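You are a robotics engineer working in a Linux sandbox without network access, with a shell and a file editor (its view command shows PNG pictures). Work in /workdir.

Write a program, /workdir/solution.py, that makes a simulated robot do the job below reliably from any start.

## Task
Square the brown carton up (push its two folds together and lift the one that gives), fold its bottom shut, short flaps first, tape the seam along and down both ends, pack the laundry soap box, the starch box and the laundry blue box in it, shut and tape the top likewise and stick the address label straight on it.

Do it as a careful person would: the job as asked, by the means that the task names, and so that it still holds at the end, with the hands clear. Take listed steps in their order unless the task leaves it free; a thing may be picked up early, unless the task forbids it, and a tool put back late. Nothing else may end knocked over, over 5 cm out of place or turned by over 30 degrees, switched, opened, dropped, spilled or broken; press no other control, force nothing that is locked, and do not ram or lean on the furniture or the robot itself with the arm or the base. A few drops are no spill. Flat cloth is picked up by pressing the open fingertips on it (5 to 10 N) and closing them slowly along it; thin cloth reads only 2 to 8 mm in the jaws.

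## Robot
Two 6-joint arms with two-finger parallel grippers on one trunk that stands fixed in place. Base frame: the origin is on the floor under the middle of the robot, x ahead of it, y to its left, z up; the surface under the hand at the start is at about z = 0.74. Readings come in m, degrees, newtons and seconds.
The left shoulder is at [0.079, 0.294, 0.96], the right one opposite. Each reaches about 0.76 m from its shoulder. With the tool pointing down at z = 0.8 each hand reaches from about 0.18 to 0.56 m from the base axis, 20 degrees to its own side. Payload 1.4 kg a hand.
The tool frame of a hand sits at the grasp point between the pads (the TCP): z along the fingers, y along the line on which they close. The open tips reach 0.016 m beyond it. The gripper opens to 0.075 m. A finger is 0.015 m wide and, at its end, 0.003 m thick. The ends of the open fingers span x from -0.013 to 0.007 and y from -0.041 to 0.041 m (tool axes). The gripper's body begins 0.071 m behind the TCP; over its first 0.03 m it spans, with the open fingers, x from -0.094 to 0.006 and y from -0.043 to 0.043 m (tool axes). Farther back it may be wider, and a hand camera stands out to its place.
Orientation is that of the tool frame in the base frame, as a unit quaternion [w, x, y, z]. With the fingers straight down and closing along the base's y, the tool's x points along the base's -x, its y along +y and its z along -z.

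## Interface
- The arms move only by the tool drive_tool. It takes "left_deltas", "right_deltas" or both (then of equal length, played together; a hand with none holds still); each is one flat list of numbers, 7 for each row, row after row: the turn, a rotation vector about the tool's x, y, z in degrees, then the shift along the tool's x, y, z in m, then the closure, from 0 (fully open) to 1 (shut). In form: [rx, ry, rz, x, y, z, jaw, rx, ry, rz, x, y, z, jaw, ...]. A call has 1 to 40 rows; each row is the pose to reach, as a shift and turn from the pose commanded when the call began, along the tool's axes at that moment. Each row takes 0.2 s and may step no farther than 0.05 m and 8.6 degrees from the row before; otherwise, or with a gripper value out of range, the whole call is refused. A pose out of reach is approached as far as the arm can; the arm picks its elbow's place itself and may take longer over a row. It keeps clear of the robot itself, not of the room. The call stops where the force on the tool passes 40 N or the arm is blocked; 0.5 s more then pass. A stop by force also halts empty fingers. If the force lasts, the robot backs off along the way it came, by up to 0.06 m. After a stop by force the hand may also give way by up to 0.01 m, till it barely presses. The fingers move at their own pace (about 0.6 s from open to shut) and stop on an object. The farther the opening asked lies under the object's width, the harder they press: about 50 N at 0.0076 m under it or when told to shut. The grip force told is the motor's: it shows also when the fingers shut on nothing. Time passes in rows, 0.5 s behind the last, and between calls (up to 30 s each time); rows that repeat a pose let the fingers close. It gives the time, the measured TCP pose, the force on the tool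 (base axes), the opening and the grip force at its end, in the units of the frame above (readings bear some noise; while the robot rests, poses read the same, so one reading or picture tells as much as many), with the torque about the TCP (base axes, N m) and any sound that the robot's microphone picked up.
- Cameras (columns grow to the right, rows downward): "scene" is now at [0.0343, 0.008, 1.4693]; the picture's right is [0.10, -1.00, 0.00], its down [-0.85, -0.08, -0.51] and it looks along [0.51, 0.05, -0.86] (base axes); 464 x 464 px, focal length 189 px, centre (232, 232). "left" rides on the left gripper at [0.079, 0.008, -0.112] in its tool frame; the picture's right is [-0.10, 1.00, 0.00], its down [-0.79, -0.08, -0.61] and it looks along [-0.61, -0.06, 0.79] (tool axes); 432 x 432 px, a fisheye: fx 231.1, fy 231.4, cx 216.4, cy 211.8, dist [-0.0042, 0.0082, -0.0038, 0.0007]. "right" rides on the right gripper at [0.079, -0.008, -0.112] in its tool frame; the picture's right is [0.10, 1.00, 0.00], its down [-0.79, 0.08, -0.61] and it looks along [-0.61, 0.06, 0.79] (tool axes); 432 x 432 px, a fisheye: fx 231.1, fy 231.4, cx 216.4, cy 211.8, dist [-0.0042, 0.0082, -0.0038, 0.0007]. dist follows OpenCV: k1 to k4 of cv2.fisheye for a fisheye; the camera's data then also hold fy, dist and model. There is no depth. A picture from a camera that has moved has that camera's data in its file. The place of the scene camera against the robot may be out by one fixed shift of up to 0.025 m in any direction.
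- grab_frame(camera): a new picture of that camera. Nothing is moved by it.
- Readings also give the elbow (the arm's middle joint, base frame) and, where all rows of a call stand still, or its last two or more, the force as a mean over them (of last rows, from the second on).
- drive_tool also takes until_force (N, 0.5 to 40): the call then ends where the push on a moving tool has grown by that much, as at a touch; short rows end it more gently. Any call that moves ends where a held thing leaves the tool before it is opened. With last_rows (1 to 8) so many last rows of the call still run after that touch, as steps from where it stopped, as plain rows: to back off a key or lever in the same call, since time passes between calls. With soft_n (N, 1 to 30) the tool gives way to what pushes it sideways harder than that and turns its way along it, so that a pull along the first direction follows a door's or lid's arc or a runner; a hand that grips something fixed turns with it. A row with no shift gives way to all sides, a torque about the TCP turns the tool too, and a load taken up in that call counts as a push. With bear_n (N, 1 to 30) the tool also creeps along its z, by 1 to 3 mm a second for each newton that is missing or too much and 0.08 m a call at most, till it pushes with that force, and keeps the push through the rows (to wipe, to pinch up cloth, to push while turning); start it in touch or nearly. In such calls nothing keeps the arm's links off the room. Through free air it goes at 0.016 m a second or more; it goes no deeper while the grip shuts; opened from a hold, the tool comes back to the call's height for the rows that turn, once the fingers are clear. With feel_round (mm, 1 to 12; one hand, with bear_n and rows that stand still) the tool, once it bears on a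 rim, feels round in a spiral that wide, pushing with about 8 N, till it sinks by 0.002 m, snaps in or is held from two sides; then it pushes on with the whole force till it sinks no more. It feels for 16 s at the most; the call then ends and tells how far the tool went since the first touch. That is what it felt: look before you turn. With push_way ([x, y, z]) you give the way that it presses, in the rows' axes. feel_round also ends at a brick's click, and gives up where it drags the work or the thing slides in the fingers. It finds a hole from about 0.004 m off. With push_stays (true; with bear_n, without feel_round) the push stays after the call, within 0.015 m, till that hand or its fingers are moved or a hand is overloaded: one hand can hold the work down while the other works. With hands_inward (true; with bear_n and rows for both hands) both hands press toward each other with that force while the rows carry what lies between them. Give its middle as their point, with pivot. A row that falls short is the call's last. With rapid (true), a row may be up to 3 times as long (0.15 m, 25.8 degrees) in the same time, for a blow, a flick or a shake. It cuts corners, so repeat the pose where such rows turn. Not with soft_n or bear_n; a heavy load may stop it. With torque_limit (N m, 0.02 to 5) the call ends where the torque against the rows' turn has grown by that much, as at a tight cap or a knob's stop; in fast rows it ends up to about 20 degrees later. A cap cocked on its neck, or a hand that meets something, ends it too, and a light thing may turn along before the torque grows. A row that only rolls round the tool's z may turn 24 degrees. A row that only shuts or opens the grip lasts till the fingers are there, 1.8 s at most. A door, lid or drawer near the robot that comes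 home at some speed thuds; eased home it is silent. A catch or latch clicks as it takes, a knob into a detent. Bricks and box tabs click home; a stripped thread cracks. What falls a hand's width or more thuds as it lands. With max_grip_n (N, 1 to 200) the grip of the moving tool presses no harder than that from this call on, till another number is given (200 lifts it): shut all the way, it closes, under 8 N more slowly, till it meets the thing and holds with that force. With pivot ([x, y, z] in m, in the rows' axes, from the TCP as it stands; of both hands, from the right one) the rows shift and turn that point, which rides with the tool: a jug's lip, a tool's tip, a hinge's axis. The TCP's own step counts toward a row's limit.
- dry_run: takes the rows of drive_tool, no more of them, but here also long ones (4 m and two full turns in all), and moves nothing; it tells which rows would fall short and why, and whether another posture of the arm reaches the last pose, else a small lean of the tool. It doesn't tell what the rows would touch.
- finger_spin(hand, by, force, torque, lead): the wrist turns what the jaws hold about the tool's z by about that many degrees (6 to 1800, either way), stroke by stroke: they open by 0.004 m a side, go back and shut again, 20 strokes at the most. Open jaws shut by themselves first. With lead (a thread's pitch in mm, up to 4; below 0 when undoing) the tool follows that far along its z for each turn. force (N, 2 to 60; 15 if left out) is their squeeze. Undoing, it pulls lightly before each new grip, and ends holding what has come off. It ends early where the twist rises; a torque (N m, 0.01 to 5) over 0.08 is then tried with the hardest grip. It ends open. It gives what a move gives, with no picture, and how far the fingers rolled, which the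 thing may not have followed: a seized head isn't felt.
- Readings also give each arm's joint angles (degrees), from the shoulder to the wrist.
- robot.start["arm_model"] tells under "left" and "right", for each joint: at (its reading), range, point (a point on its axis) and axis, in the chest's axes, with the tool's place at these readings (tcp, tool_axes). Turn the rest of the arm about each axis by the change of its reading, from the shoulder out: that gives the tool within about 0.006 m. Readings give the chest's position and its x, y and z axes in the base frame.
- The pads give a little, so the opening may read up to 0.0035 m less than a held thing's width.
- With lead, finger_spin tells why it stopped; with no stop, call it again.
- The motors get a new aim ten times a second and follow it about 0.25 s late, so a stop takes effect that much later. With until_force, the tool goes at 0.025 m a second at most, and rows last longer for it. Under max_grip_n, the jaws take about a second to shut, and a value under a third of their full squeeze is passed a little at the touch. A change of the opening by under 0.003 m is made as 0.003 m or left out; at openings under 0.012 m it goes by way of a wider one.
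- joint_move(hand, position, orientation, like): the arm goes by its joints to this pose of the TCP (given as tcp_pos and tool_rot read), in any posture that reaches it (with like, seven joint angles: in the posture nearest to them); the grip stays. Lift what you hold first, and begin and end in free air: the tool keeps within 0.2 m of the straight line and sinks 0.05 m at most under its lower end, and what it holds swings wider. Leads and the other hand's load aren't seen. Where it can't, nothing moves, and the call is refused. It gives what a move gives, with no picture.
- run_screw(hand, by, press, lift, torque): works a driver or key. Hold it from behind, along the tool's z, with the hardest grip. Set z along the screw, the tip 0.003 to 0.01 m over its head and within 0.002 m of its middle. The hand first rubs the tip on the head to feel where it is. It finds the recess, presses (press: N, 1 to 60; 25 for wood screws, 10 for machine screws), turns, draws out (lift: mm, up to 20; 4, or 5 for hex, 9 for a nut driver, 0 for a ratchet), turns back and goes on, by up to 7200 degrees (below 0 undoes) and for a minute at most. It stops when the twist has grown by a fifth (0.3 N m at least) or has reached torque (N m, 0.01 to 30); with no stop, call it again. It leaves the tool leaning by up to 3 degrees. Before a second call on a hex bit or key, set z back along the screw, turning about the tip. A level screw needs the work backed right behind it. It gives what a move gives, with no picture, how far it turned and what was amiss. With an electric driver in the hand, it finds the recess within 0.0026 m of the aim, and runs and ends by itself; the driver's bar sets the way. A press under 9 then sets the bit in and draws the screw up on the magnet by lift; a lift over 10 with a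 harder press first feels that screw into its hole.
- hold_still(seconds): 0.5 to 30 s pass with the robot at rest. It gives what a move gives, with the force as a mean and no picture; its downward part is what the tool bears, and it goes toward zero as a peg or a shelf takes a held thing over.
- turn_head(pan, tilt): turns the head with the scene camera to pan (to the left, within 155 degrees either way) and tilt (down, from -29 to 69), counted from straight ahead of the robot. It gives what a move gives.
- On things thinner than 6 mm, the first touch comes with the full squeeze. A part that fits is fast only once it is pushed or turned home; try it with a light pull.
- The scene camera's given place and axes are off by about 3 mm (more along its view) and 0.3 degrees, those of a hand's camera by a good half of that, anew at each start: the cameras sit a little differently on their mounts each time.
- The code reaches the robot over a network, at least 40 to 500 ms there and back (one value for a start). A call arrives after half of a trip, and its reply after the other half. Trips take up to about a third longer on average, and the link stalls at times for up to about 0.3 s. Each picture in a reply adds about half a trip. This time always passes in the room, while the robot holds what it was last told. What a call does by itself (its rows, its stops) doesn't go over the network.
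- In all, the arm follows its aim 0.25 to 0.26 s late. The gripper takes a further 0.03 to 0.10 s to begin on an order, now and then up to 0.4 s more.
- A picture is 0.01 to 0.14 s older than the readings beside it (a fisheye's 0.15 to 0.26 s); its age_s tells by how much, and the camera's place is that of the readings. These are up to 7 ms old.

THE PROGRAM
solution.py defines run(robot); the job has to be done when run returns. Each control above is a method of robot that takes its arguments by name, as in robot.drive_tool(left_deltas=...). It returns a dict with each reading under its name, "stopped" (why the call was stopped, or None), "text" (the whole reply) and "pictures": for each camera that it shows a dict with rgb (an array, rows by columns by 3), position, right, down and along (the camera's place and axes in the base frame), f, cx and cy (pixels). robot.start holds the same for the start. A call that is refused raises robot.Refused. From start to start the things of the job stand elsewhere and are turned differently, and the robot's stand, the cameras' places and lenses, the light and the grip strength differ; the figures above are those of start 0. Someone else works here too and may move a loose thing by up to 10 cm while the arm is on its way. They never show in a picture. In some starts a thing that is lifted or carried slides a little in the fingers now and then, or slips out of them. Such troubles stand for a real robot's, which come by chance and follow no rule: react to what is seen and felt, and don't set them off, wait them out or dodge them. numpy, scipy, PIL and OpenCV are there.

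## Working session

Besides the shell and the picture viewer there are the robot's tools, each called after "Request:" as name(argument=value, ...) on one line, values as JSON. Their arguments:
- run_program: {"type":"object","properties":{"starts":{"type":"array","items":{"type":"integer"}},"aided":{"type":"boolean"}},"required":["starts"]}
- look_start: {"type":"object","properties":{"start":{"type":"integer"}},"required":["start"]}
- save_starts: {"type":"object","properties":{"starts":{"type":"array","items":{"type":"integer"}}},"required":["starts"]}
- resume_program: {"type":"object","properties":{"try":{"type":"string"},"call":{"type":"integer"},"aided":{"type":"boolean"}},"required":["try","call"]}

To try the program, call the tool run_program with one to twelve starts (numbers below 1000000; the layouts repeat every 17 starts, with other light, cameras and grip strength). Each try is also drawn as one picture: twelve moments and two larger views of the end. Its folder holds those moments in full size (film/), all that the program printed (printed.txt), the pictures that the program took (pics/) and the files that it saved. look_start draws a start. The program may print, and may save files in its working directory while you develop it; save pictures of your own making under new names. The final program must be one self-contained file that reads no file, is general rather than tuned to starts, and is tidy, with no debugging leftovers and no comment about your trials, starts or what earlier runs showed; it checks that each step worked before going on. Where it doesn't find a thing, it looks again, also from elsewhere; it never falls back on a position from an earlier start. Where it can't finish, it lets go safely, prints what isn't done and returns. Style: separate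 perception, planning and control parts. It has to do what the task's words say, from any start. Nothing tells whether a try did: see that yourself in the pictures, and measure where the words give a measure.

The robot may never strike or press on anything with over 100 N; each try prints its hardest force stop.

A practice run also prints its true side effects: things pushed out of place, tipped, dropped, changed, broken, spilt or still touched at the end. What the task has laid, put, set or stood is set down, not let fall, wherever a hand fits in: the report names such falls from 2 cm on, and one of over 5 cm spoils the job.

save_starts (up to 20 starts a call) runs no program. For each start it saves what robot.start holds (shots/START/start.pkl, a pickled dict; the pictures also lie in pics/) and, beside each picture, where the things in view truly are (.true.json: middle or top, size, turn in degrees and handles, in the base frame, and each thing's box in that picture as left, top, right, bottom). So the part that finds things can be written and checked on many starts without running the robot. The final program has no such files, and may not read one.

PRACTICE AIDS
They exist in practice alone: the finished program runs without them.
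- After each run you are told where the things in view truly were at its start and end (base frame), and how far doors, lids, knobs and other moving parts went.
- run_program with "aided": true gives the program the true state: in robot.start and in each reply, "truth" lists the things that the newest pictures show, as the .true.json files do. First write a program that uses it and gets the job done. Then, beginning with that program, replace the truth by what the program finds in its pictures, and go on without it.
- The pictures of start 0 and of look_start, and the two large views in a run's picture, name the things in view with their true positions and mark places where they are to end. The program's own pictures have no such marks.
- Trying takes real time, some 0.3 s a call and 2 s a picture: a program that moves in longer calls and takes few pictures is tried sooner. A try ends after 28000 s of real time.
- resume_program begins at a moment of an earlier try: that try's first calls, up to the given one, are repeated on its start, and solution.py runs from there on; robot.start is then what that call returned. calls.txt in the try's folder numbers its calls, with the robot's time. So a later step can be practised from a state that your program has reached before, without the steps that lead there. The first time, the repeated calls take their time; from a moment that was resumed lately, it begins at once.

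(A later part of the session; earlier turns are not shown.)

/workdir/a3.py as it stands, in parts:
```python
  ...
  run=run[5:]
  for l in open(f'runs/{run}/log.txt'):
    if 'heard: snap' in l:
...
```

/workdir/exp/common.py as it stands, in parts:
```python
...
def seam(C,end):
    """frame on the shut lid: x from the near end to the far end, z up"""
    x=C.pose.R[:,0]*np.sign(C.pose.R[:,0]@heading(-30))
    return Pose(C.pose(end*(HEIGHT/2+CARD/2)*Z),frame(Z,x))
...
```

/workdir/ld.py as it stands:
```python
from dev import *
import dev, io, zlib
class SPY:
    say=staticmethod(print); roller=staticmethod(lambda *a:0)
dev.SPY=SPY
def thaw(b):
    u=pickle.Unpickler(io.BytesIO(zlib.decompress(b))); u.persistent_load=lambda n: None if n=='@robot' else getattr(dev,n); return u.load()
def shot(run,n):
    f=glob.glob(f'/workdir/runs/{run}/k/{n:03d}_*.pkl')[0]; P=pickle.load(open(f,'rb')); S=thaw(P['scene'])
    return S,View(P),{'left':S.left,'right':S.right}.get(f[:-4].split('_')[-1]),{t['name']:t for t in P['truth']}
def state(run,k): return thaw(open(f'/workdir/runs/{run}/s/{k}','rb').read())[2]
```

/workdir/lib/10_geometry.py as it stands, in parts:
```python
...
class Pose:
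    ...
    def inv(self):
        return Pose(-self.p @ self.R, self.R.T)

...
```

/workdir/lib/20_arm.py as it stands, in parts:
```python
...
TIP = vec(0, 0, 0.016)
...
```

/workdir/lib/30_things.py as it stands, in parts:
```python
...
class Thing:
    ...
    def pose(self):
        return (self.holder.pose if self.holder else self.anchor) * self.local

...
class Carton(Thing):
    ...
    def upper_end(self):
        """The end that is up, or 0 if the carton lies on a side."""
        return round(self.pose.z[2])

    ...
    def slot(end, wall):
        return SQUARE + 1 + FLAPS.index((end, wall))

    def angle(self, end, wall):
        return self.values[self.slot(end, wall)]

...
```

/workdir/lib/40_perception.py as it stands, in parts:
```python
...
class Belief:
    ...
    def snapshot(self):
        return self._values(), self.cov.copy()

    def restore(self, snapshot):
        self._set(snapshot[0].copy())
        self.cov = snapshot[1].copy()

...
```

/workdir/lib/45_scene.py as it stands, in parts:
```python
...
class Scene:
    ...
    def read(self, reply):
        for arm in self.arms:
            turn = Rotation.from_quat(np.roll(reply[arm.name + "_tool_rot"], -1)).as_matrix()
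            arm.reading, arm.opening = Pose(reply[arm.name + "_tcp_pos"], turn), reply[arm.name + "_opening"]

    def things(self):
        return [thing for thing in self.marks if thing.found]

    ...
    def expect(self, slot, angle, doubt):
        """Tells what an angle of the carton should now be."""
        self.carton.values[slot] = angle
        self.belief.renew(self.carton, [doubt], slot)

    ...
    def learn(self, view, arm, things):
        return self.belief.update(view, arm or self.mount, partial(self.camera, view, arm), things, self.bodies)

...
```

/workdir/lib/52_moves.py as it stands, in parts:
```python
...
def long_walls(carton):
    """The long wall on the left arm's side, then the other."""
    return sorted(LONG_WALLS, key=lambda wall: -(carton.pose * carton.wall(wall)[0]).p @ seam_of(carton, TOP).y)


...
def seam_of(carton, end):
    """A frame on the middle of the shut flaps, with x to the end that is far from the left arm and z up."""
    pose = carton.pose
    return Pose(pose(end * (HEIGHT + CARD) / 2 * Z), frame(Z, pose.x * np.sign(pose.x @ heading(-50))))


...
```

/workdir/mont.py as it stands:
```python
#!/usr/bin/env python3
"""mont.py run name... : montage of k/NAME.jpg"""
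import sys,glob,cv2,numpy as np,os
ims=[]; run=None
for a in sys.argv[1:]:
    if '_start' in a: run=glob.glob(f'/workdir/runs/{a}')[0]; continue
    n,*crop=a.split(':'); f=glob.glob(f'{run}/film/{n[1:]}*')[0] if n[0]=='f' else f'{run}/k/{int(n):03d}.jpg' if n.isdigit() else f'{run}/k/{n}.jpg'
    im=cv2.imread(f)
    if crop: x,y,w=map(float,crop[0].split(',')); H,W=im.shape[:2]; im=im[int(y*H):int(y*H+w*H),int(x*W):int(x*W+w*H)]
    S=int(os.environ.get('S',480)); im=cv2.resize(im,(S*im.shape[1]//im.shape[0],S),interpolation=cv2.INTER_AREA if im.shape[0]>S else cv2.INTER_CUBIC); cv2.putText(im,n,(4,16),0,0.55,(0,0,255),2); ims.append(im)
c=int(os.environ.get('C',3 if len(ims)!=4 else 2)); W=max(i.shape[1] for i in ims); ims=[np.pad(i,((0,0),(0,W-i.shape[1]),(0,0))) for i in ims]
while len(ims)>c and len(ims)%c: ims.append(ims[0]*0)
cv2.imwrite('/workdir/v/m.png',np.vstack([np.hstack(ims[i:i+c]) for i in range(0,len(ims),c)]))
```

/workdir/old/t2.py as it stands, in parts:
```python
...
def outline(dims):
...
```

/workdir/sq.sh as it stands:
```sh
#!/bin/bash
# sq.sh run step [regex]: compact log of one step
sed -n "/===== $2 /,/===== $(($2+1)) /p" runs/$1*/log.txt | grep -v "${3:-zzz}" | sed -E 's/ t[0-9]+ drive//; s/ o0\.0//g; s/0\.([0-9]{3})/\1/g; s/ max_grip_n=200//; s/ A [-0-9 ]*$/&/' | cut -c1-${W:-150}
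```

Request:
run_program(starts=[16,18,19,23,25,26,27,30], aided=true)

```text
start 16: the program ran to its end; ended at 387 s after 227 calls; force stops 0; side effects: order gun is still touched; picture: runs/094_start16/film.png
truly, at the start (base frame, m): brown carton middle [0.504, -0.197, 0.742], turned -83.0 degrees; laundry soap box middle [0.443, 0.046, 0.755], turned 3.0 degrees; brown carton inside top [0.462, -0.202, 0.813], turned -83.0 degrees; starch box middle [0.579, -0.018, 0.758], turned 142.0 degrees; laundry blue box middle [0.678, 0.075, 0.757], turned 169.0 degrees; address label middle [0.7, -0.056, 0.815], turned -102.0 degrees; brown carton left bottom flap middle [0.421, -0.177, 0.748], turned to 0.0 degrees (shut 90.0, open 0.0); brown carton front bottom flap middle [0.421, -0.208, 0.742], turned to 0.0 degrees (shut 90.0, open 0.0); brown carton left wall middle [0.5, -0.167, 0.748], turned to 2.0 degrees (shut 90.0, open 0.0); brown carton back bottom flap middle [0.438, -0.346, 0.751], turned to 0.0 degrees (shut 90.0, open 0.0); brown carton back wall middle [0.522, -0.336, 0.751], turned to 178.0 degrees (shut 90.0, open 0.0); brown carton left top flap middle [0.58, -0.157, 0.748], turned to 0.0 degrees (shut 90.0, open 0.0); brown carton front top flap middle [0.587, -0.187, 0.742], turned to 0.0 degrees (shut 90.0, open 0.0)
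truly, at the end (base frame, m): brown carton middle [0.3, -0.014, 0.854], turned -64.0 degrees; laundry soap box middle [0.466, 0.081, 0.755], turned -32.0 degrees; starch box middle [0.624, 0.013, 0.758], turned 149.0 degrees; laundry blue box middle [0.678, 0.075, 0.757], turned 169.0 degrees; address label middle [0.7, -0.056, 0.815], turned -102.0 degrees; blue tape gun middle [0.414, -0.089, 0.982], turned -100.0 degrees; brown carton back bottom flap middle [0.411, 0.032, 0.935], turned to 36.2 degrees (shut 90.0, open 0.0); brown carton right bottom flap middle [0.395, -0.045, 0.902], turned to 88.3 degrees (shut 90.0, open 0.0); brown carton front bottom flap middle [0.316, -0.006, 0.932], turned to 34.5 degrees (shut 90.0, open 0.0); brown carton right wall middle [0.411, -0.077, 0.856], turned to 87.2 degrees (shut 90.0, open 0.0); brown carton back wall middle [0.432, 0.043, 0.859], turned to 92.8 degrees (shut 90.0, open 0.0); brown carton left bottom flap middle [0.335, 0.073, 0.902], turned to 88.3 degrees (shut 90.0, open 0.0); brown carton back top flap middle [0.434, 0.044, 0.775], turned to 1.6 degrees (shut 90.0, open 0.0); brown carton front top flap middle [0.304, -0.012, 0.77], turned to 1.1 degrees (shut 90.0, open 0.0); brown carton left top flap middle [0.325, 0.107, 0.777], turned to 0.9 degrees (shut 90.0, open 0.0); label feeder middle [0.725, -0.062, 0.777], turned -102.0 degrees
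truly, parts that move: brown carton left bottom flap turns from 90 (shut) to 0 (open) degrees: 0 at the start, 0 to 99.4 on the way, 88.3 at the end; brown carton front bottom flap turns from 90 (shut) to 0 (open) degrees: 0 at the start, -1.5 to 77.6 on the way, 34.5 at the end; brown carton left wall turns from 90 (shut) to 0 (open) degrees: 2 at the start, 2 to 135 on the way, 87.2 at the end; brown carton back bottom flap turns from 90 (shut) to 0 (open) degrees: 0 at the start, -18.7 to 90.4 on the way, 36.2 at the end; brown carton back wall turns from 90 (shut) to 0 (open) degrees: 178 at the start, 45 to 178 on the way, 92.8 at the end; brown carton left top flap turns from 90 (shut) to 0 (open) degrees: 0 at the start, -0.1 to 1 on the way, 0.9 at the end; brown carton front top flap turns from 90 (shut) to 0 (open) degrees: 0 at the start, -1.3 to 10.7 on the way, 1.1 at the end; brown carton back top flap turns from 90 (shut) to 0 (open) degrees: 0 at the start, 0 to 3.4 on the way, 1.6 at the end
Mishap: the tape has not been cut
Mishap: the right hand finds no clear way
Mishap: the right hand finds no clear way
Mishap: the right hand finds no clear way
Mishap: the right hand finds no clear way
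FAILED 7 tape the bottom the right hand finds no clear way

start 18: the program ran to its end; ended at 1005 s after 531 calls; force stops 0; side effects: none; picture: runs/094_start18/film.png
truly, at the start (base frame, m): laundry soap box middle [0.372, 0.26, 0.755], turned -2.0 degrees; brown carton inside top [0.504, -0.099, 0.813], turned -122.0 degrees; starch box middle [0.349, -0.026, 0.758], turned 8.0 degrees; laundry blue box middle [0.432, 0.166, 0.757], turned -160.0 degrees; address label middle [0.57, 0.127, 0.815], turned -57.0 degrees; brown carton back bottom flap middle [0.394, -0.195, 0.751], turned to 0.0 degrees (shut 90.0, open 0.0); brown carton right bottom flap middle [0.381, -0.223, 0.744], turned to -0.0 degrees (shut 90.0, open 0.0); brown carton front bottom flap middle [0.469, -0.077, 0.742], turned to 0.0 degrees (shut 90.0, open 0.0); brown carton back wall middle [0.465, -0.24, 0.751], turned to 178.0 degrees (shut 90.0, open 0.0); brown carton left bottom flap middle [0.488, -0.054, 0.748], turned to 0.0 degrees (shut 90.0, open 0.0); brown carton left wall middle [0.556, -0.096, 0.748], turned to 2.0 degrees (shut 90.0, open 0.0); brown carton back top flap middle [0.536, -0.285, 0.751], turned to 0.0 degrees (shut 90.0, open 0.0); label feeder middle [0.592, 0.142, 0.777], turned -57.0 degrees; brown carton left top flap middle [0.623, -0.139, 0.748], turned to 0.0 degrees (shut 90.0, open 0.0); blue tape gun middle [0.488, -0.453, 0.769], turned 5.0 degrees
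truly, at the end (base frame, m): brown carton middle [0.366, -0.188, 0.79], turned 126.0 degrees; address label middle [0.57, 0.127, 0.815], turned -57.0 degrees; blue tape gun middle [0.526, -0.568, 0.789], turned 51.0 degrees
truly, parts that move: brown carton back bottom flap turns from 90 (shut) to 0 (open) degrees: 0 at the start, -18.8 to 90.4 on the way, 90 at the end; brown carton right bottom flap turns from 90 (shut) to 0 (open) degrees: -0 at the start, -1.5 to 143.4 on the way, 89.7 at the end; brown carton front bottom flap turns from 90 (shut) to 0 (open) degrees: 0 at the start, -1.5 to 90.4 on the way, 90 at the end; brown carton back wall turns from 90 (shut) to 0 (open) degrees: 178 at the start, 45 to 178 on the way, 92.8 at the end; brown carton left bottom flap turns from 90 (shut) to 0 (open) degrees: 0 at the start, 0 to 141 on the way, 89.7 at the end; brown carton left wall turns from 90 (shut) to 0 (open) degrees: 2 at the start, 2 to 135 on the way, 87.2 at the end; brown carton back top flap turns from 90 (shut) to 0 (open) degrees: 0 at the start, -29.4 to 90.4 on the way, 90.3 at the end; brown carton left top flap turns from 90 (shut) to 0 (open) degrees: 0 at the start, 0 to 129.4 on the way, 90 at the end
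Mishap: the starch box is not where it should be
Mishap: a move was stopped in row 34 (right hand): the held thing left the tool; the commanded pose is now the measured one
Mishap: can't make out how the tape gun lies
Mishap: can't make out how the tape gun lies
Mishap: can't make out how the tape gun lies
Mishap: can't make out how the tape gun lies
FAILED 16 tape the top can't make out how the tape gun lies

start 19: the program ran to its end; ended at 1072 s after 552 calls; force stops 0; side effects: none; picture: runs/094_start19/film.png
truly, at the start (base frame, m): laundry soap box middle [0.445, 0.152, 0.755], turned 131.0 degrees; brown carton inside top [0.41, -0.292, 0.813], turned -93.0 degrees; starch box middle [0.403, -0.06, 0.758], turned -54.0 degrees; laundry blue box middle [0.668, 0.045, 0.757], turned 52.0 degrees; address label middle [0.546, -0.097, 0.815], turned -78.0 degrees; brown carton front bottom flap middle [0.368, -0.29, 0.742], turned to 0.0 degrees (shut 90.0, open 0.0); brown carton left bottom flap middle [0.374, -0.26, 0.748], turned to 0.0 degrees (shut 90.0, open 0.0); brown carton back bottom flap middle [0.362, -0.429, 0.751], turned to 0.0 degrees (shut 90.0, open 0.0); brown carton left wall middle [0.454, -0.263, 0.748], turned to 2.0 degrees (shut 90.0, open 0.0); brown carton back wall middle [0.445, -0.433, 0.751], turned to 178.0 degrees (shut 90.0, open 0.0); brown carton left top flap middle [0.533, -0.267, 0.748], turned to 0.0 degrees (shut 90.0, open 0.0); brown carton front top flap middle [0.536, -0.298, 0.742], turned to 0.0 degrees (shut 90.0, open 0.0); brown carton back top flap middle [0.529, -0.437, 0.751], turned to 0.0 degrees (shut 90.0, open 0.0); label feeder middle [0.571, -0.091, 0.777], turned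 -78.0 degrees
truly, at the end (base frame, m): brown carton middle [0.513, -0.223, 0.79], turned -58.0 degrees; address label middle [0.478, -0.247, 0.84], turned -142.0 degrees; brown carton back wall middle [0.394, -0.304, 0.79], turned to 91.6 degrees (shut 90.0, open 0.0); brown carton back top flap middle [0.424, -0.285, 0.838], turned to 90.0 degrees (shut 90.0, open 0.0); brown carton right top flap middle [0.489, -0.32, 0.834], turned to 90.0 degrees (shut 90.0, open 0.0); brown carton back bottom flap middle [0.424, -0.285, 0.742], turned to 90.0 degrees (shut 90.0, open 0.0); brown carton left top flap middle [0.419, -0.207, 0.834], turned to 90.0 degrees (shut 90.0, open 0.0)
truly, parts that move: brown carton front bottom flap turns from 90 (shut) to 0 (open) degrees: 0 at the start, -1.5 to 90.4 on the way, 90 at the end; brown carton left bottom flap turns from 90 (shut) to 0 (open) degrees: 0 at the start, 0 to 140 on the way, 89.7 at the end; brown carton back bottom flap turns from 90 (shut) to 0 (open) degrees: 0 at the start, -18.7 to 90.4 on the way, 90 at the end; brown carton left wall turns from 90 (shut) to 0 (open) degrees: 2 at the start, 2 to 135 on the way, 88.4 at the end; brown carton back wall turns from 90 (shut) to 0 (open) degrees: 178 at the start, 45 to 178 on the way, 91.6 at the end; brown carton left top flap turns from 90 (shut) to 0 (open) degrees: 0 at the start, 0 to 133.9 on the way, 90 at the end; brown carton front top flap turns from 90 (shut) to 0 (open) degrees: 0 at the start, -8.9 to 90.4 on the way, 90.3 at the end; brown carton back top flap turns from 90 (shut) to 0 (open) degrees: 0 at the start, 0 to 90.3 on the way, 90 at the end
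The label covers 100% of its size on the carton and is 5.2 degrees off straight.
done 20

start 23: the program ran to its end; ended at 1047 s after 527 calls; force stops 0; side effects: none; picture: runs/094_start23/film.png
truly, at the start (base frame, m): laundry soap box middle [0.31, -0.007, 0.755], turned -36.0 degrees; brown carton inside top [0.486, -0.144, 0.813], turned -125.0 degrees; starch box middle [0.46, 0.056, 0.758], turned -74.0 degrees; laundry blue box middle [0.33, 0.202, 0.757], turned 34.0 degrees; address label middle [0.566, 0.073, 0.815], turned -90.0 degrees; brown carton back bottom flap middle [0.372, -0.235, 0.751], turned to 0.0 degrees (shut 90.0, open 0.0); brown carton right bottom flap middle [0.358, -0.262, 0.744], turned to -0.0 degrees (shut 90.0, open 0.0); brown carton front bottom flap middle [0.452, -0.12, 0.742], turned to 0.0 degrees (shut 90.0, open 0.0); brown carton back wall middle [0.441, -0.283, 0.751], turned to 178.0 degrees (shut 90.0, open 0.0); brown carton left bottom flap middle [0.472, -0.098, 0.748], turned to 0.0 degrees (shut 90.0, open 0.0); label feeder middle [0.592, 0.073, 0.777], turned -90.0 degrees; brown carton left wall middle [0.538, -0.143, 0.748], turned to 2.0 degrees (shut 90.0, open 0.0); brown carton back top flap middle [0.51, -0.331, 0.751], turned to 0.0 degrees (shut 90.0, open 0.0); brown carton left top flap middle [0.603, -0.189, 0.748], turned to 0.0 degrees (shut 90.0, open 0.0)
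truly, at the end (base frame, m): brown carton middle [0.336, -0.197, 0.79], turned 125.0 degrees; brown carton inside top [0.395, -0.155, 0.748], turned 125.0 degrees; address label middle [0.374, -0.171, 0.84], turned -144.0 degrees; blue tape gun middle [0.435, -0.55, 0.769], turned 7.0 degrees
truly, parts that move: brown carton back bottom flap turns from 90 (shut) to 0 (open) degrees: 0 at the start, -18.3 to 90.4 on the way, 90 at the end; brown carton right bottom flap turns from 90 (shut) to 0 (open) degrees: -0 at the start, -0.6 to 141.8 on the way, 89.7 at the end; brown carton front bottom flap turns from 90 (shut) to 0 (open) degrees: 0 at the start, -1.4 to 90.3 on the way, 90 at the end; brown carton back wall turns from 90 (shut) to 0 (open) degrees: 178 at the start, 45 to 178 on the way, 92.8 at the end; brown carton left bottom flap turns from 90 (shut) to 0 (open) degrees: 0 at the start, 0 to 142 on the way, 89.7 at the end; brown carton left wall turns from 90 (shut) to 0 (open) degrees: 2 at the start, 2 to 135 on the way, 87.2 at the end; brown carton back top flap turns from 90 (shut) to 0 (open) degrees: 0 at the start, -21.3 to 90.4 on the way, 90.2 at the end; brown carton left top flap turns from 90 (shut) to 0 (open) degrees: 0 at the start, 0 to 125.1 on the way, 89.9 at the end
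The label covers 105% of its size on the carton and is 0.0 degrees off straight.
done 20

start 25: the program ran to its end; ended at 1135 s after 607 calls; force stops 1, the hardest at 43 N; side effects: none; picture: runs/094_start25/film.png
truly, at the start (base frame, m): brown carton middle [0.44, -0.169, 0.742], turned -70.0 degrees; laundry soap box middle [0.411, 0.012, 0.755], turned -26.0 degrees; brown carton inside top [0.4, -0.183, 0.813], turned -70.0 degrees; starch box middle [0.353, 0.116, 0.758], turned 15.0 degrees; laundry blue box middle [0.467, 0.197, 0.757], turned -88.0 degrees; address label middle [0.598, 0.075, 0.815], turned -120.0 degrees; brown carton left bottom flap middle [0.354, -0.168, 0.748], turned to 0.0 degrees (shut 90.0, open 0.0); brown carton front bottom flap middle [0.361, -0.197, 0.742], turned to 0.0 degrees (shut 90.0, open 0.0); brown carton left wall middle [0.43, -0.141, 0.748], turned to 2.0 degrees (shut 90.0, open 0.0); brown carton back bottom flap middle [0.409, -0.329, 0.751], turned to 0.0 degrees (shut 90.0, open 0.0); brown carton left top flap middle [0.505, -0.113, 0.748], turned to 0.0 degrees (shut 90.0, open 0.0); brown carton back wall middle [0.488, -0.3, 0.751], turned to 178.0 degrees (shut 90.0, open 0.0); brown carton front top flap middle [0.519, -0.14, 0.742], turned to 0.0 degrees (shut 90.0, open 0.0); brown carton back top flap middle [0.566, -0.272, 0.751], turned to 0.0 degrees (shut 90.0, open 0.0)
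truly, at the end (base frame, m): brown carton middle [0.477, -0.072, 0.79], turned -56.0 degrees; brown carton inside top [0.417, -0.112, 0.748], turned -56.0 degrees; address label middle [0.439, -0.099, 0.84], turned -145.0 degrees; blue tape gun middle [0.488, -0.5, 0.769], turned 5.0 degrees
truly, parts that move: brown carton left bottom flap turns from 90 (shut) to 0 (open) degrees: 0 at the start, 0 to 144.1 on the way, 89.7 at the end; brown carton front bottom flap turns from 90 (shut) to 0 (open) degrees: 0 at the start, -1.5 to 90.3 on the way, 90 at the end; brown carton left wall turns from 90 (shut) to 0 (open) degrees: 2 at the start, 2 to 135 on the way, 87.2 at the end; brown carton back bottom flap turns from 90 (shut) to 0 (open) degrees: 0 at the start, -20.3 to 90.4 on the way, 90 at the end; brown carton left top flap turns from 90 (shut) to 0 (open) degrees: 0 at the start, 0 to 133 on the way, 90 at the end; brown carton back wall turns from 90 (shut) to 0 (open) degrees: 178 at the start, 45 to 178 on the way, 92.8 at the end; brown carton front top flap turns from 90 (shut) to 0 (open) degrees: 0 at the start, -20.7 to 90.4 on the way, 90.3 at the end; brown carton back top flap turns from 90 (shut) to 0 (open) degrees: 0 at the start, -1.5 to 90.4 on the way, 90 at the end
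Mishap: a move was stopped in row 4 (left hand): the force on the tool passed its limit at 43 N (the readings are from after the stop); the commanded pose is now the measured one
Mishap: the laundry blue box is not where it should be
The label covers 104% of its size on the carton and is 0.0 degrees off straight.
done 20

start 26: the program ran to its end; ended at 221 s after 77 calls; force stops 0; side effects: none; picture: runs/094_start26/film.png
truly, at the start (base frame, m): brown carton middle [0.389, -0.046, 0.742], turned -104.0 degrees; laundry soap box middle [0.346, 0.198, 0.755], turned -71.0 degrees; brown carton inside top [0.348, -0.036, 0.813], turned -104.0 degrees; starch box middle [0.322, 0.378, 0.758], turned -30.0 degrees; laundry blue box middle [0.469, 0.107, 0.757], turned -4.0 degrees; address label middle [0.52, 0.222, 0.815], turned -98.0 degrees; brown carton front bottom flap middle [0.308, -0.026, 0.742], turned to 0.0 degrees (shut 90.0, open 0.0); brown carton left bottom flap middle [0.319, 0.002, 0.748], turned to 0.0 degrees (shut 90.0, open 0.0); brown carton back bottom flap middle [0.275, -0.162, 0.751], turned to 0.0 degrees (shut 90.0, open 0.0); brown carton left wall middle [0.396, -0.017, 0.748], turned to 2.0 degrees (shut 90.0, open 0.0); label feeder middle [0.546, 0.219, 0.777], turned -98.0 degrees; brown carton back wall middle [0.356, -0.182, 0.751], turned to 178.0 degrees (shut 90.0, open 0.0); brown carton left top flap middle [0.474, -0.035, 0.748], turned to 0.0 degrees (shut 90.0, open 0.0); brown carton front top flap middle [0.471, -0.066, 0.742], turned to 0.0 degrees (shut 90.0, open 0.0); brown carton back top flap middle [0.438, -0.202, 0.751], turned to 0.0 degrees (shut 90.0, open 0.0); blue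 tape gun middle [0.388, -0.403, 0.769], turned 5.0 degrees
truly, at the end (base frame, m): brown carton middle [0.408, -0.077, 0.742], turned -105.0 degrees; laundry soap box middle [0.346, 0.198, 0.755], turned -71.0 degrees; brown carton inside top [0.367, -0.066, 0.813], turned -105.0 degrees; starch box middle [0.322, 0.378, 0.758], turned -30.0 degrees; laundry blue box middle [0.469, 0.107, 0.757], turned -4.0 degrees; address label middle [0.52, 0.222, 0.815], turned -98.0 degrees; brown carton back bottom flap middle [0.321, -0.08, 0.883], turned to 0.0 degrees (shut 90.0, open 0.0); brown carton right bottom flap middle [0.302, -0.167, 0.812], turned to -0.0 degrees (shut 90.0, open 0.0); brown carton left bottom flap middle [0.353, 0.029, 0.813], turned to 1.3 degrees (shut 90.0, open 0.0); brown carton back wall middle [0.402, -0.101, 0.883], turned to 100.2 degrees (shut 90.0, open 0.0); brown carton front bottom flap middle [0.327, -0.056, 0.742], turned to 0.1 degrees (shut 90.0, open 0.0); brown carton right wall middle [0.379, -0.187, 0.812], turned to 79.8 degrees (shut 90.0, open 0.0); brown carton left wall middle [0.431, 0.01, 0.813], turned to 79.8 degrees (shut 90.0, open 0.0); brown carton back top flap middle [0.483, -0.122, 0.883], turned to 0.0 degrees (shut 90.0, open 0.0); brown carton right top flap middle [0.457, -0.208, 0.812], turned to -0.0 degrees (shut 90.0, open 0.0); brown carton left top flap middle [0.508, -0.01, 0.813], turned to 0.0 degrees (shut 90.0, open 0.0)
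truly, parts that move: brown carton front bottom flap turns from 90 (shut) to 0 (open) degrees: 0 at the start, 0 to 0.1 on the way, 0.1 at the end; brown carton left bottom flap turns from 90 (shut) to 0 (open) degrees: 0 at the start, 0 to 8.5 on the way, 1.3 at the end; brown carton back bottom flap turns from 90 (shut) to 0 (open) degrees: 0 at the start, 0 to 0 on the way, 0 at the end; brown carton left wall turns from 90 (shut) to 0 (open) degrees: 2 at the start, 2 to 135 on the way, 79.8 at the end; brown carton back wall turns from 90 (shut) to 0 (open) degrees: 178 at the start, 45 to 178 on the way, 100.2 at the end; brown carton left top flap turns from 90 (shut) to 0 (open) degrees: 0 at the start, 0 to 0 on the way, 0 at the end; brown carton front top flap turns from 90 (shut) to 0 (open) degrees: 0 at the start, 0 to 0 on the way, 0 at the end; brown carton back top flap turns from 90 (shut) to 0 (open) degrees: 0 at the start, 0 to 0 on the way, 0 at the end
Mishap: a hand could not get to where it was to go
Mishap: a hand could not get to where it was to go
Mishap: a hand could not get to where it was to go
Mishap: a hand could not get to where it was to go
Mishap: a hand could not get to where it was to go
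FAILED 3 stand the carton bottom up a hand could not get to where it was to go

start 27: the program ran to its end; ended at 392 s after 160 calls; force stops 1, the hardest at 41 N; side effects: none; picture: runs/094_start27/film.png
truly, at the start (base frame, m): brown carton middle [0.333, 0.02, 0.742], turned -66.0 degrees; laundry soap box middle [0.253, 0.214, 0.755], turned -147.0 degrees; brown carton inside top [0.294, 0.003, 0.813], turned -66.0 degrees; starch box middle [0.361, 0.224, 0.758], turned -14.0 degrees; laundry blue box middle [0.283, 0.36, 0.757], turned -176.0 degrees; address label middle [0.483, 0.223, 0.815], turned -53.0 degrees; brown carton left bottom flap middle [0.247, 0.015, 0.748], turned to 0.0 degrees (shut 90.0, open 0.0); brown carton left wall middle [0.32, 0.047, 0.748], turned to 2.0 degrees (shut 90.0, open 0.0); brown carton front bottom flap middle [0.256, -0.015, 0.742], turned to 0.0 degrees (shut 90.0, open 0.0); brown carton left top flap middle [0.393, 0.08, 0.748], turned to 0.0 degrees (shut 90.0, open 0.0); brown carton front top flap middle [0.409, 0.055, 0.742], turned to 0.0 degrees (shut 90.0, open 0.0); brown carton back bottom flap middle [0.314, -0.142, 0.751], turned to 0.0 degrees (shut 90.0, open 0.0); brown carton back wall middle [0.39, -0.107, 0.751], turned to 178.0 degrees (shut 90.0, open 0.0); brown carton back top flap middle [0.467, -0.073, 0.751], turned to 0.0 degrees (shut 90.0, open 0.0); label feeder middle [0.504, 0.239, 0.777], turned -53.0 degrees
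truly, at the end (base frame, m): brown carton middle [0.462, 0.036, 0.742], turned -102.0 degrees; laundry soap box middle [0.253, 0.214, 0.755], turned -147.0 degrees; brown carton inside top [0.421, 0.045, 0.813], turned -102.0 degrees; starch box middle [0.361, 0.224, 0.758], turned -14.0 degrees; laundry blue box middle [0.283, 0.36, 0.757], turned -176.0 degrees; address label middle [0.483, 0.223, 0.815], turned -53.0 degrees; brown carton right wall middle [0.428, -0.12, 0.781], turned to 33.5 degrees (shut 90.0, open 0.0); brown carton back wall middle [0.437, -0.078, 0.823], turned to 146.5 degrees (shut 90.0, open 0.0); brown carton right bottom flap middle [0.35, -0.103, 0.781], turned to 0.1 degrees (shut 90.0, open 0.0); brown carton back bottom flap middle [0.355, -0.061, 0.823], turned to 0.2 degrees (shut 90.0, open 0.0); brown carton right top flap middle [0.506, -0.137, 0.781], turned to -0.1 degrees (shut 90.0, open 0.0); brown carton back top flap middle [0.519, -0.096, 0.823], turned to 0.2 degrees (shut 90.0, open 0.0); brown carton front bottom flap middle [0.38, 0.053, 0.742], turned to 0.1 degrees (shut 90.0, open 0.0); brown carton left wall middle [0.471, 0.077, 0.784], turned to 33.5 degrees (shut 90.0, open 0.0); brown carton left bottom flap middle [0.393, 0.094, 0.783], turned to 1.4 degrees (shut 90.0, open 0.0); brown carton left top flap middle [0.549, 0.06, 0.783], turned to 1.4 degrees (shut 90.0, open 0.0)
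truly, parts that move: brown carton left bottom flap turns from 90 (shut) to 0 (open) degrees: 0 at the start, -0.6 to 6.1 on the way, 1.4 at the end; brown carton left wall turns from 90 (shut) to 0 (open) degrees: 2 at the start, 2 to 99.8 on the way, 33.5 at the end; brown carton front bottom flap turns from 90 (shut) to 0 (open) degrees: 0 at the start, -0.4 to 1.1 on the way, 0.1 at the end; brown carton left top flap turns from 90 (shut) to 0 (open) degrees: 0 at the start, 0 to 13.5 on the way, 1.4 at the end; brown carton front top flap turns from 90 (shut) to 0 (open) degrees: 0 at the start, 0 to 0.7 on the way, 0.2 at the end; brown carton back bottom flap turns from 90 (shut) to 0 (open) degrees: 0 at the start, 0 to 0.2 on the way, 0.2 at the end; brown carton back wall turns from 90 (shut) to 0 (open) degrees: 178 at the start, 80.2 to 178 on the way, 146.5 at the end; brown carton back top flap turns from 90 (shut) to 0 (open) degrees: 0 at the start, 0 to 0.2 on the way, 0.2 at the end
Mishap: a move was stopped in row 11 (left hand): the force on the tool passed its limit at 41 N (the readings are from after the stop); the commanded pose is now the measured one
Mishap: the carton is not where it should be
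Mishap: the carton is not where it should be
Mishap: the carton is not where it should be
Mishap: the carton is not where it should be
FAILED 2 square the carton up the carton is not where it should be

start 30: the program ran to its end; ended at 1070 s after 527 calls; force stops 0; side effects: none; picture: runs/094_start30/film.png
truly, at the start (base frame, m): brown carton middle [0.493, -0.137, 0.742], turned -77.0 degrees; laundry soap box middle [0.449, 0.066, 0.755], turned 2.0 degrees; brown carton inside top [0.452, -0.147, 0.813], turned -77.0 degrees; starch box middle [0.368, 0.193, 0.758], turned 167.0 degrees; laundry blue box middle [0.5, 0.289, 0.757], turned -77.0 degrees; address label middle [0.566, 0.174, 0.815], turned -89.0 degrees; brown carton left bottom flap middle [0.408, -0.126, 0.748], turned to 0.0 degrees (shut 90.0, open 0.0); brown carton front bottom flap middle [0.411, -0.157, 0.742], turned to 0.0 degrees (shut 90.0, open 0.0); brown carton left wall middle [0.486, -0.108, 0.748], turned to 2.0 degrees (shut 90.0, open 0.0); brown carton back bottom flap middle [0.444, -0.293, 0.751], turned to 0.0 degrees (shut 90.0, open 0.0); brown carton left top flap middle [0.564, -0.089, 0.748], turned to 0.0 degrees (shut 90.0, open 0.0); brown carton back wall middle [0.525, -0.273, 0.751], turned to 178.0 degrees (shut 90.0, open 0.0); brown carton front top flap middle [0.574, -0.118, 0.742], turned to 0.0 degrees (shut 90.0, open 0.0); brown carton back top flap middle [0.607, -0.254, 0.751], turned to 0.0 degrees (shut 90.0, open 0.0)
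truly, at the end (base frame, m): brown carton middle [0.509, -0.115, 0.79], turned -55.0 degrees; brown carton inside top [0.45, -0.157, 0.748], turned -55.0 degrees; address label middle [0.471, -0.146, 0.84], turned -145.0 degrees
truly, parts that move: brown carton left bottom flap turns from 90 (shut) to 0 (open) degrees: 0 at the start, 0 to 140.4 on the way, 89.7 at the end; brown carton front bottom flap turns from 90 (shut) to 0 (open) degrees: 0 at the start, -1.5 to 90.3 on the way, 90 at the end; brown carton left wall turns from 90 (shut) to 0 (open) degrees: 2 at the start, 2 to 135 on the way, 88.6 at the end; brown carton back bottom flap turns from 90 (shut) to 0 (open) degrees: 0 at the start, -18.8 to 90.4 on the way, 90 at the end; brown carton left top flap turns from 90 (shut) to 0 (open) degrees: 0 at the start, 0 to 131.9 on the way, 90 at the end; brown carton back wall turns from 90 (shut) to 0 (open) degrees: 178 at the start, 45 to 178 on the way, 91.4 at the end; brown carton front top flap turns from 90 (shut) to 0 (open) degrees: 0 at the start, -20.9 to 90.4 on the way, 90.3 at the end; brown carton back top flap turns from 90 (shut) to 0 (open) degrees: 0 at the start, -1.5 to 90.3 on the way, 90 at the end
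The label covers 103% of its size on the carton and is 0.0 degrees off straight.
done 20
```

```bash
cd /workdir; grep -n "goal\|plan_work\|plan_anchor\|plan_pincer\|plan_slid" runs/094_start16/log.txt | cut -c1-120; grep "# roll" runs/094_start16/log.txt | cut -d' ' -f1,4- | cut -c1-95 | sed -n '1p;4p;7p;10p;13,40p'; W=200 ./sq.sh 094_start16 7 look | grep -v roll | sed -n 9,14p;  W=230 ./sq.sh 094_start16 7 look | grep -v roll | sed -n 28,42p
```

```text
60:47 # goal [ 0.49 -0.18  0.86] 128
61:47 # plan_work_place left c46.7 camera=1 skew=72 bend=-25 ease=0.5 (22s)
92:72 # plan_sliding left c0.9 wall=3 skew=-45 camera=-1 (0s)
138:114 # plan_anchor left c21.7 azimuth=-100 tilt=72 roll=0 (0s)
150:124 # plan_pincer left c1.3 tilt=59 along=-0.055 (0s)
201:160 # plan_anchor left c43.8 azimuth=-100 tilt=65 roll=-45 (0s)
133 135 -40 12 | bel 140 4 -34 | true 139 7 -34 L 14 ax 1 -0 | fix -3 -2 -4 grip 0 -2 0
139 116 -40 10 | bel 116 -2 -39 | true 117 0 -39 L 11 ax 1 1 | fix -3 0 -2 grip 0 -2 -0
145 116 0 10 | bel 114 3 1 | true 117 3 1 L 11 ax 1 1 | fix -3 -2 -2 grip 0 -2 -0
151 90 16 13 | bel 107 3 20 | true 107 5 21 L 16 ax -1 0 | fix -13 -2 -6 grip 0 -2 -0
157 50 12 17 | bel 108 -12 13 | true 111 0 15 L 29 ax -7 -2 | fix -20 9 -6 grip 1 -4 -1
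159 25 12 19 | bel 104 -16 24 | true 106 0 25 L 35 ax -8 -1 | fix -20 19 -6 grip 1 -4 -1
164 0 12 25 | bel -10 -42 -32 | true 125 -20 -34 L 26 ax 2 9 | fix -14 20 -6 grip 1 -3 -0
166 -25 12 30 | bel -13 -41 -22 | true 128 -16 -23 L 34 ax 1 8 | fix -20 20 -6 grip 1 -3 -0
168 -48 12 35 | bel -62 -34 -29 | true 130 -6 -26 L 35 ax 1 7 | fix -11 20 -6 grip 1 -2 -0
170 -66 12 40 | bel -67 -30 -26 | true 131 -3 -23 L 40 ax 0 6 | fix -11 20 -6 grip 1 -2 -0
172 -80 12 44 | bel -74 -25 -17 | true 129 -3 -16 L 45 ax -0 6 | fix -14 20 -6 grip 1 -2 -0
174 -90 12 47 | bel -83 -22 -8 | true 121 -1 -9 L 49 ax 1 6 | fix -18 20 -6 grip 1 -1 0
176 -98 12 50 | bel -91 -20 1 | true 119 -2 0 L 54 ax -1 5 | fix -20 20 -6 grip 1 -0 0
178 -106 13 53 | bel -95 -20 4 | true 117 -1 4 L 55 ax 0 6 | fix -20 20 -1 grip 1 1 1
181 -114 13 54 | bel -96 -20 5 | true 116 -1 5 L 55 ax 0 6 | fix -20 20 4 grip 1 1 1
184 -123 13 54 | bel -97 -20 5 | true 117 0 5 L 55 ax 1 6 | fix -20 20 9 grip 1 0 1
187 -132 13 54 | bel -97 -19 5 | true 117 0 5 L 55 ax 1 6 | fix -20 20 14 grip 0 0 0
190 -119 8 56 | bel -98 -19 5 | true 113 -0 4 L 55 ax 1 6 | fix -15 20 15 grip 0 0 1
193 -121 0 57 | bel -99 -19 5 | true 116 -1 6 L 55 ax 0 6 | fix -20 20 12 grip -0 -0 1
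196 -119 -8 57 | bel -99 -18 5 | true 116 -1 6 L 55 ax 0 6 | fix -20 20 4 grip -0 -0 1
198 -116 -10 57 | bel -96 -20 13 | true 122 -3 15 L 64 ax -1 4 | fix -20 20 -10 grip -0 0 1
200 -116 -25 56 | bel -95 -20 -4 | true 122 -4 2 L 64 ax -0 3 | fix -20 20 -20 grip -0 2 1
202 -116 -40 55 | bel -88 -13 -8 | true 122 6 -2 L 66 ax 0 1 | fix -20 20 -20 grip -1 2 0
204 -116 -55 53 | bel -84 -9 -13 | true 123 6 -5 L 66 ax -1 1 | fix -20 20 -20 grip -0 3 -0
206 -116 -60 48 | bel -72 -18 -28 | true 152 -3 -21 L 63 ax -0 4 | fix -20 20 -20 grip -0 4 -1
208 -117 -60 42 | bel -67 -20 -37 | true 156 -9 -31 L 56 ax -0 6 | fix -20 20 -20 grip -0 5 -1
210 -120 -60 36 | bel -67 -22 -45 | true 155 -11 -40 L 50 ax -1 7 | fix -20 20 -20 grip -0 7 -1
212 -123 -60 30 | bel -70 -24 -52 | true 153 -15 -46 L 44 ax -1 9 | fix -20 20 -20 grip -0 11 -
214 -126 -63 24 | bel -65 -5 -61 | true 147 -28 -49 L 38 ax -2 14 | fix -20 20 -20 grip -0 11 -
216 -128 -68 18 | bel -71 7 -69 | true 139 -33 -51 L 31 ax -2 17 | fix -20 16 -20 grip -0 11 -0
123 R6 R[408 -660 819 F -2 4 -4 o21.6] 
124 # plan_pincer left c1.3 tilt=59 along=-055 (0s)
125 L10 L[434 -126 993 F -0 1 1 o74.4] 
127 L2 L[434 -127 981 F 1 0 1 o74.4] 
128 L22 L[424 -130 909 F -6 10 28 o32.4] sq87 B89,53,89,73 T0,1,0,7 @418 -218 858 y-57 t90
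130 R33 R[564 -284 1.070 F 3 -1 -4 o21.6] B89,53,89,75 T0,1,0,8 @418 -219 858 y-57 t90
158 R6 R[503 -185 1.109 F 11 -10 -3 o22.0] sq90 B89,48,89,77 T0,1,0,11 @414 -223 858 y-57 t89
160 L12 L[404 -102 954 F 0 -2 -0 o28.4] B87,51,88,46 T1,1,0,1 @348 -115 859 y-59 t90 !! heard: snap
161 L15 L[500 -083 952 F -1 0 1] B86,51,88,44 @344 -112 858 y-59 t89
162 L13 L[502 -075 904 F 2 3 14] sq89 B87,49,88,44 T1,1,0,2 @340 -112 859 y-60 t90
163 R7 R[451 -121 1.062 F 2 -4 -1 o21.6] sq87 B88,44,88,44 @336 -108 859 y-60 t90
165 R6 R[437 -097 1.064 F 2 -6 -2 o21.6] B88,42,88,45 @335 -106 859 y-60 t90
167 R7 R[408 -050 1.056 F -4 -6 -2 o21.6] B88,29,88,45 T1,1,0,1 @300 -064 854 y-58 t88
169 R5 R[396 -031 1.051 F -0 -2 -1 o21.6] B88,27,88,45 @297 -060 854 y-57 t88
171 R5 R[386 -012 1.050 F -3 -4 -2 o21.6] B88,28,88,45 @296 -056 856 y-57 t89
173 R4 R[375 005 1.051 F -4 -8 -6 o21.6] B88,29,88,45 @295 -053 857 y-58 t89
175 R4 R[367 021 1.050 F -4 -7 -4 o21.6] B88,30,88,45 @294 -046 858 y-59 t90
177 R3 R[366 026 1.051 F -3 -6 -3 o21.6] @293 -045 858 y-60 t90 !! right hand out of reach, approached as far as the arm can: row 2 (row 2: the arm would meet the other arm; short by 011 m and 3.0 degrees)
179 R4 R[365 027 1.052 F -3 -7 -4 o21.6] @293 -045 858 y-60 t89 !! right hand out of reach, approached as far as the arm can: row 1 (row 1: the arm would meet the other arm; short by 006 m and 1.0 degrees)
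180 R3 R[365 027 1.052 F -3 -7 -3 o21.6]  !! right hand out of reach, approached as far as the arm can: row 1 (row 1: the arm would meet the other arm; short by 012 m and 2.0 degrees)
182 R5 R[365 027 1.052 F -3 -6 -3 o21.6]  !! right hand out of reach, approached as far as the arm can: row 1 (row 1: the arm would meet the other arm; short by 007 m and 1.0 degrees)
```

```bash
cd /workdir && awk '$1>=98 && $1<=132' runs/094_start16/log.txt | sed 's/ t[0-9]* drive//; s/0\.//g' | cut -c1-175; S=450 C=3 ./mont.py 094_start16 126 129:0.3,0.25,0.45 131
```

```text
98 look right carton 151/80 [16 -0 1] A 87 85 70 88 0 0 0 0 0
99 R3 R[512 -192 953 F 5 2 1 o0] 
100 R5 R[504 -195 937 F -0 1 14 o0] B88,74,89,0 @413 -224 859 y-54 t90
101 L8 R8 L[444 -112 919 F 0 -2 -1 o12.4] R[504 -195 932 F 1 0 14 o0] B88,79,89,0 T0,2,0,0 @413 -223 859 y-54 t90
101 # pressed at [-22.  57.  13.] 50
102 L5 L[408 -079 922 F 2 -1 -2 o12.4] B89,84,90,0 T0,1,0,0 @405 -214 859 y-54 t90
103 R3 R[497 -188 920 F -4 1 17 o0] B90,90,90,0 T0,2,0,0 @406 -212 859 y-54 t90
104 L13 L[344 -122 992 F -2 2 1 o44] T0,3,0,-1
105 look left carton 84/89 [16 -0 1] A 87 85 91 89 0 0 0 0 0
106 L2 L[347 -121 988 F -0 -0 2 o44] @407 -212 859 y-54 t90
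107 L4 L[364 -146 968 F -1 2 -1 o44] 
108 L1 max_grip_n=200 L[364 -146 968 F 1 -1 1 o2.4] 
109 L28 L[399 -122 949 F -1 3 0 o2.4] B90,90,90,45 @408 -211 859 y-54 t90
110 R9 R[517 -172 998 F -3 -1 -1 o0] B88,53,89,45 T0,2,0,0 @407 -212 859 y-54 t90
111 L5 L[406 -134 951 F -2 2 0 o2.4] sq88 B88,53,89,44 T0,1,0,0 @418 -223 860 y-52 t90
112 L1 max_grip_n=200 L[406 -134 951 F 0 0 1 o24] B88,53,89,36 @417 -223 859 y-53 t90
113 L4 L[396 -090 968 F 2 -2 -1 o24] B88,53,89,34 @414 -218 859 y-54 t90
114 look left carton 112/90 [17 -0 1] A 87 84 53 89 33 0 0 0 0
114 # ===== 7 tape the bottom real 398
114 # plan_anchor left c21.7 azimuth=-100 tilt=72 roll=0 (0s)
114 # resync right [    8 -1.8  1.3  2  4]
115 t230 joint hand=right position=[518, -1724, 9993] like=[14.616351542596641, 41.52608656264112, 0, 43.179779088596476, 75.7135205436049, 81.99582002838842, -250173488450647
116 R26 R[393 -672 833 F 2 -3 1 o50] 
117 look right gun 126/73 [15 -3 -0] A 87 84 53 89 33 0 0 0 0
118 R3 R[396 -663 795 F 0 -1 2 o50] 
119 look right gun 118/70 [15 -3 -0] A 87 84 53 89 33 0 0 0 0
120 R2 R[401 -661 788 F 1 -2 -0 o50] 
121 R3 R[407 -661 760 F -0 1 1 o50] 
122 R1 max_grip_n=200 R[407 -661 759 F 2 -4 2 o21.6] 
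123 R6 R[408 -660 819 F -2 4 -4 o21.6] 
124 look right gun 59/63 [16 -3 3] A 87 84 53 89 33 0 0 0 0
124 # plan_pincer left c1.3 tilt=59 along=-055 (0s)
125 L10 L[434 -126 993 F -0 1 1 o74.4] 
126 look left gun 27/55 [16 -0 2] carton 124/88 [15 0 1] A 87 84 53 88 33 0 0 0 0
127 L2 L[434 -127 981 F 1 0 1 o74.4] 
128 L22 L[424 -130 909 F -6 10 28 o32.4] sq87 B89,53,89,73 T0,1,0,7 @418 -218 858 y-57 t90
129 look scene gun 37/66 [13 -3 0] carton 46/69 [16 -1 2] A 89 90 90 90 90 0 0 0 0
130 R33 R[564 -284 1.070 F 3 -1 -4 o21.6] B89,53,89,75 T0,1,0,8 @418 -219 858 y-57 t90
131 look right gun 59/89 [14 0 3] carton 38/61 [16 0 2] A 88 90 91 90 90 0 0 0 0
132 R3 R[566 -274 1.070 F -0 -1 -3 o21.6] @418 -220 858 y-57 t90
```

View /workdir/v/m.png

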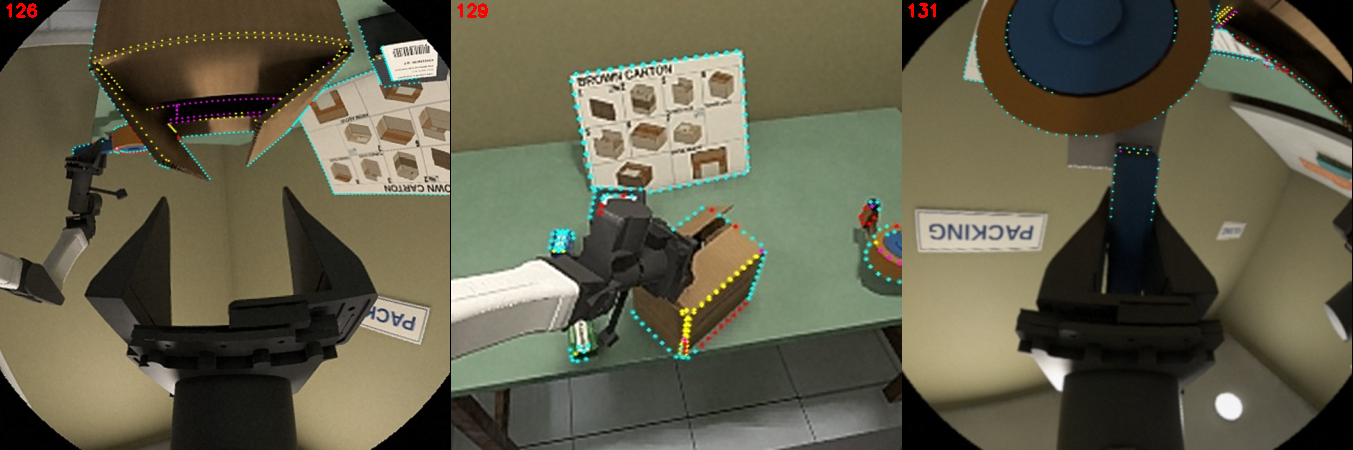

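```bash
cd /workdir && cat > a4.py <<'E'
from ld import *
from dev import *
import sys,re
for run in sorted(sum((glob.glob('runs/'+a+'*') for a in sys.argv[1:]),[])):
  run=run[5:]; L=open(f'runs/{run}/log.txt').read().split('\n')
  for i,l in enumerate(L):
    if '# plan_pincer' in l:
        looks=[m for m in L[i:i+12] if ' look ' in m]
        if len(looks)<2: continue
        n=int(looks[1].split()[0]); S,v,arm,T=shot(run,n); c=S.carton; end=c.upper_end(); seam=seam_of(c,end)
        S0=shot(run,int(looks[0].split()[0]))[0]; rest=[S0.carton.angle(end,w) for w in long_walls(c)]
        tr=[T.get(f"brown carton {'left back right front'.split()[w]} {'bottom' if end<0 else 'top'} flap",{}).get('now') for w in long_walls(c)]
        out=[]
        if arm is None:
            for w,r in zip(long_walls(c),rest):
                sup=[]
                for a in (88,r):
                    b=S.belief.snapshot(); S.expect(c.slot(end,w),a,4); S.learn(v,None,S.things()); own=v.outline.owner==v.outline.things.index(c); sup.append(round(float(np.sum(v.matched[own]-0.5)))); S.belief.restore(b)
                out.append(sup)
        print(run,n,end,np.round(rest),tr,np.round(1000*seam.inv()(S.left.pose(TIP))),out,l.split('tilt=')[1][:2])
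E
OMP_NUM_THREADS=1 python3 a4.py 091 093 094
```

```text
091_start15 149 -1 [52. 33.] [90.3, 90.3] [-53.   3. -13.] [] 59
091_start15 449 1 [52. 33.] [90.3, 90.3] [-58.   2. -12.] [] 59
091_start16 119 -1 [49. 26.] [32.2, 24.9] [-49. -11.  81.] [] 66
091_start16 156 -1 [33. 24.] [20.4, 23.6] [-77.   3. -39.] [] 66
091_start4 142 -1 [51. 33.] [90.3, 90.3] [-63.  -1. -13.] [] 59
091_start4 432 1 [52. 34.] [90.3, 90.3] [-60.   2. -13.] [] 59
091_start5 118 -1 [52. 34.] [90.3, 90.3] [-61.  -2. -11.] [] 59
091_start5 433 1 [52. 33.] [90.3, 90.3] [-63.  -1. -12.] [] 59
093_start16 152 -1 [53. 33.] [90.3, 90.3] [-63.  -1. -15.] [] 59
093_start16 238 -1 [83. 79.] [90.3, 90.3] [-60.  -1. -14.] [] 66
093_start17 120 -1 [51. 33.] [90.3, 90.3] [-64.  -3. -14.] [] 59
093_start17 407 1 [51. 34.] [90.3, 90.3] [-63.  -2. -13.] [] 59
093_start19 141 -1 [53. 34.] [90.3, 90.3] [-61.  -1. -14.] [] 59
093_start19 431 1 [53. 33.] [90.3, 90.3] [-64.   2. -15.] [] 59
093_start19 462 1 [53. 50.] [90.3, 90.3] [-62.   1. -15.] [] 66
093_start19 497 1 [53. 51.] [90.3, 90.3] [-63.  -5. -15.] [] 66
093_start19 529 1 [53. 50.] [90.3, 90.3] [-63.  -3. -14.] [] 66
093_start20 119 -1 [52. 33.] [90.3, 90.3] [-59.  -1. -11.] [] 59
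093_start20 399 1 [52. 33.] [90.3, 90.3] [-62.  -0. -11.] [] 59
093_start24 120 -1 [52. 33.] [90.3, 90.3] [-66.  -0. -13.] [] 59
093_start24 241 -1 [66. 76.] [90.3, 90.3] [-65.  -3. -15.] [] 66
093_start24 521 1 [52. 33.] [90.3, 90.3] [-63.  -1. -13.] [] 59
093_start28 121 -1 [52. 33.] [90.3, 90.3] [-53.  -1. -15.] [] 59
093_start28 407 1 [52. 33.] [90.3, 90.3] [-58.  -1. -13.] [] 59
094_start16 129 -1 [53. 33.] [53.0, 73.2] [-61. -17.  -9.] [[31, 34], [30, 27]] 59
094_start18 151 -1 [52. 33.] [90.3, 90.3] [-54.  -0. -10.] [[41, 22], [34, 37]] 59
094_start18 430 1 [52. 34.] [90.3, 90.3] [-55.  -1.  -9.] [[26, 18], [29, 30]] 59
094_start19 140 -1 [53. 33.] [90.3, 90.3] [-61.  -2. -12.] [[45, 31], [41, 40]] 59
094_start19 422 1 [52. 33.] [90.3, 90.3] [-58.   1.  -8.] [[33, 27], [33, 27]] 59
094_start23 147 -1 [52. 33.] [90.3, 90.3] [-57.   0. -12.] [[44, 28], [38, 42]] 59
094_start23 406 1 [52. 33.] [90.3, 90.3] [-59.   1. -12.] [[31, 17], [29, 28]] 59
094_start25 198 -1 [52. 33.] [90.3, 90.3] [-59.  -1. -12.] [[33, 26], [33, 32]] 59
094_start25 486 1 [52. 33.] [90.3, 90.3] [-65.  -1. -10.] [[22, 13], [22, 19]] 59
094_start30 126 -1 [53. 34.] [90.3, 90.3] [-61.  -1. -12.] [[33, 26], [34, 36]] 59
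094_start30 406 1 [53. 33.] [90.3, 90.3] [-59.  -2. -12.] [[26, 16], [23, 31]] 59
```

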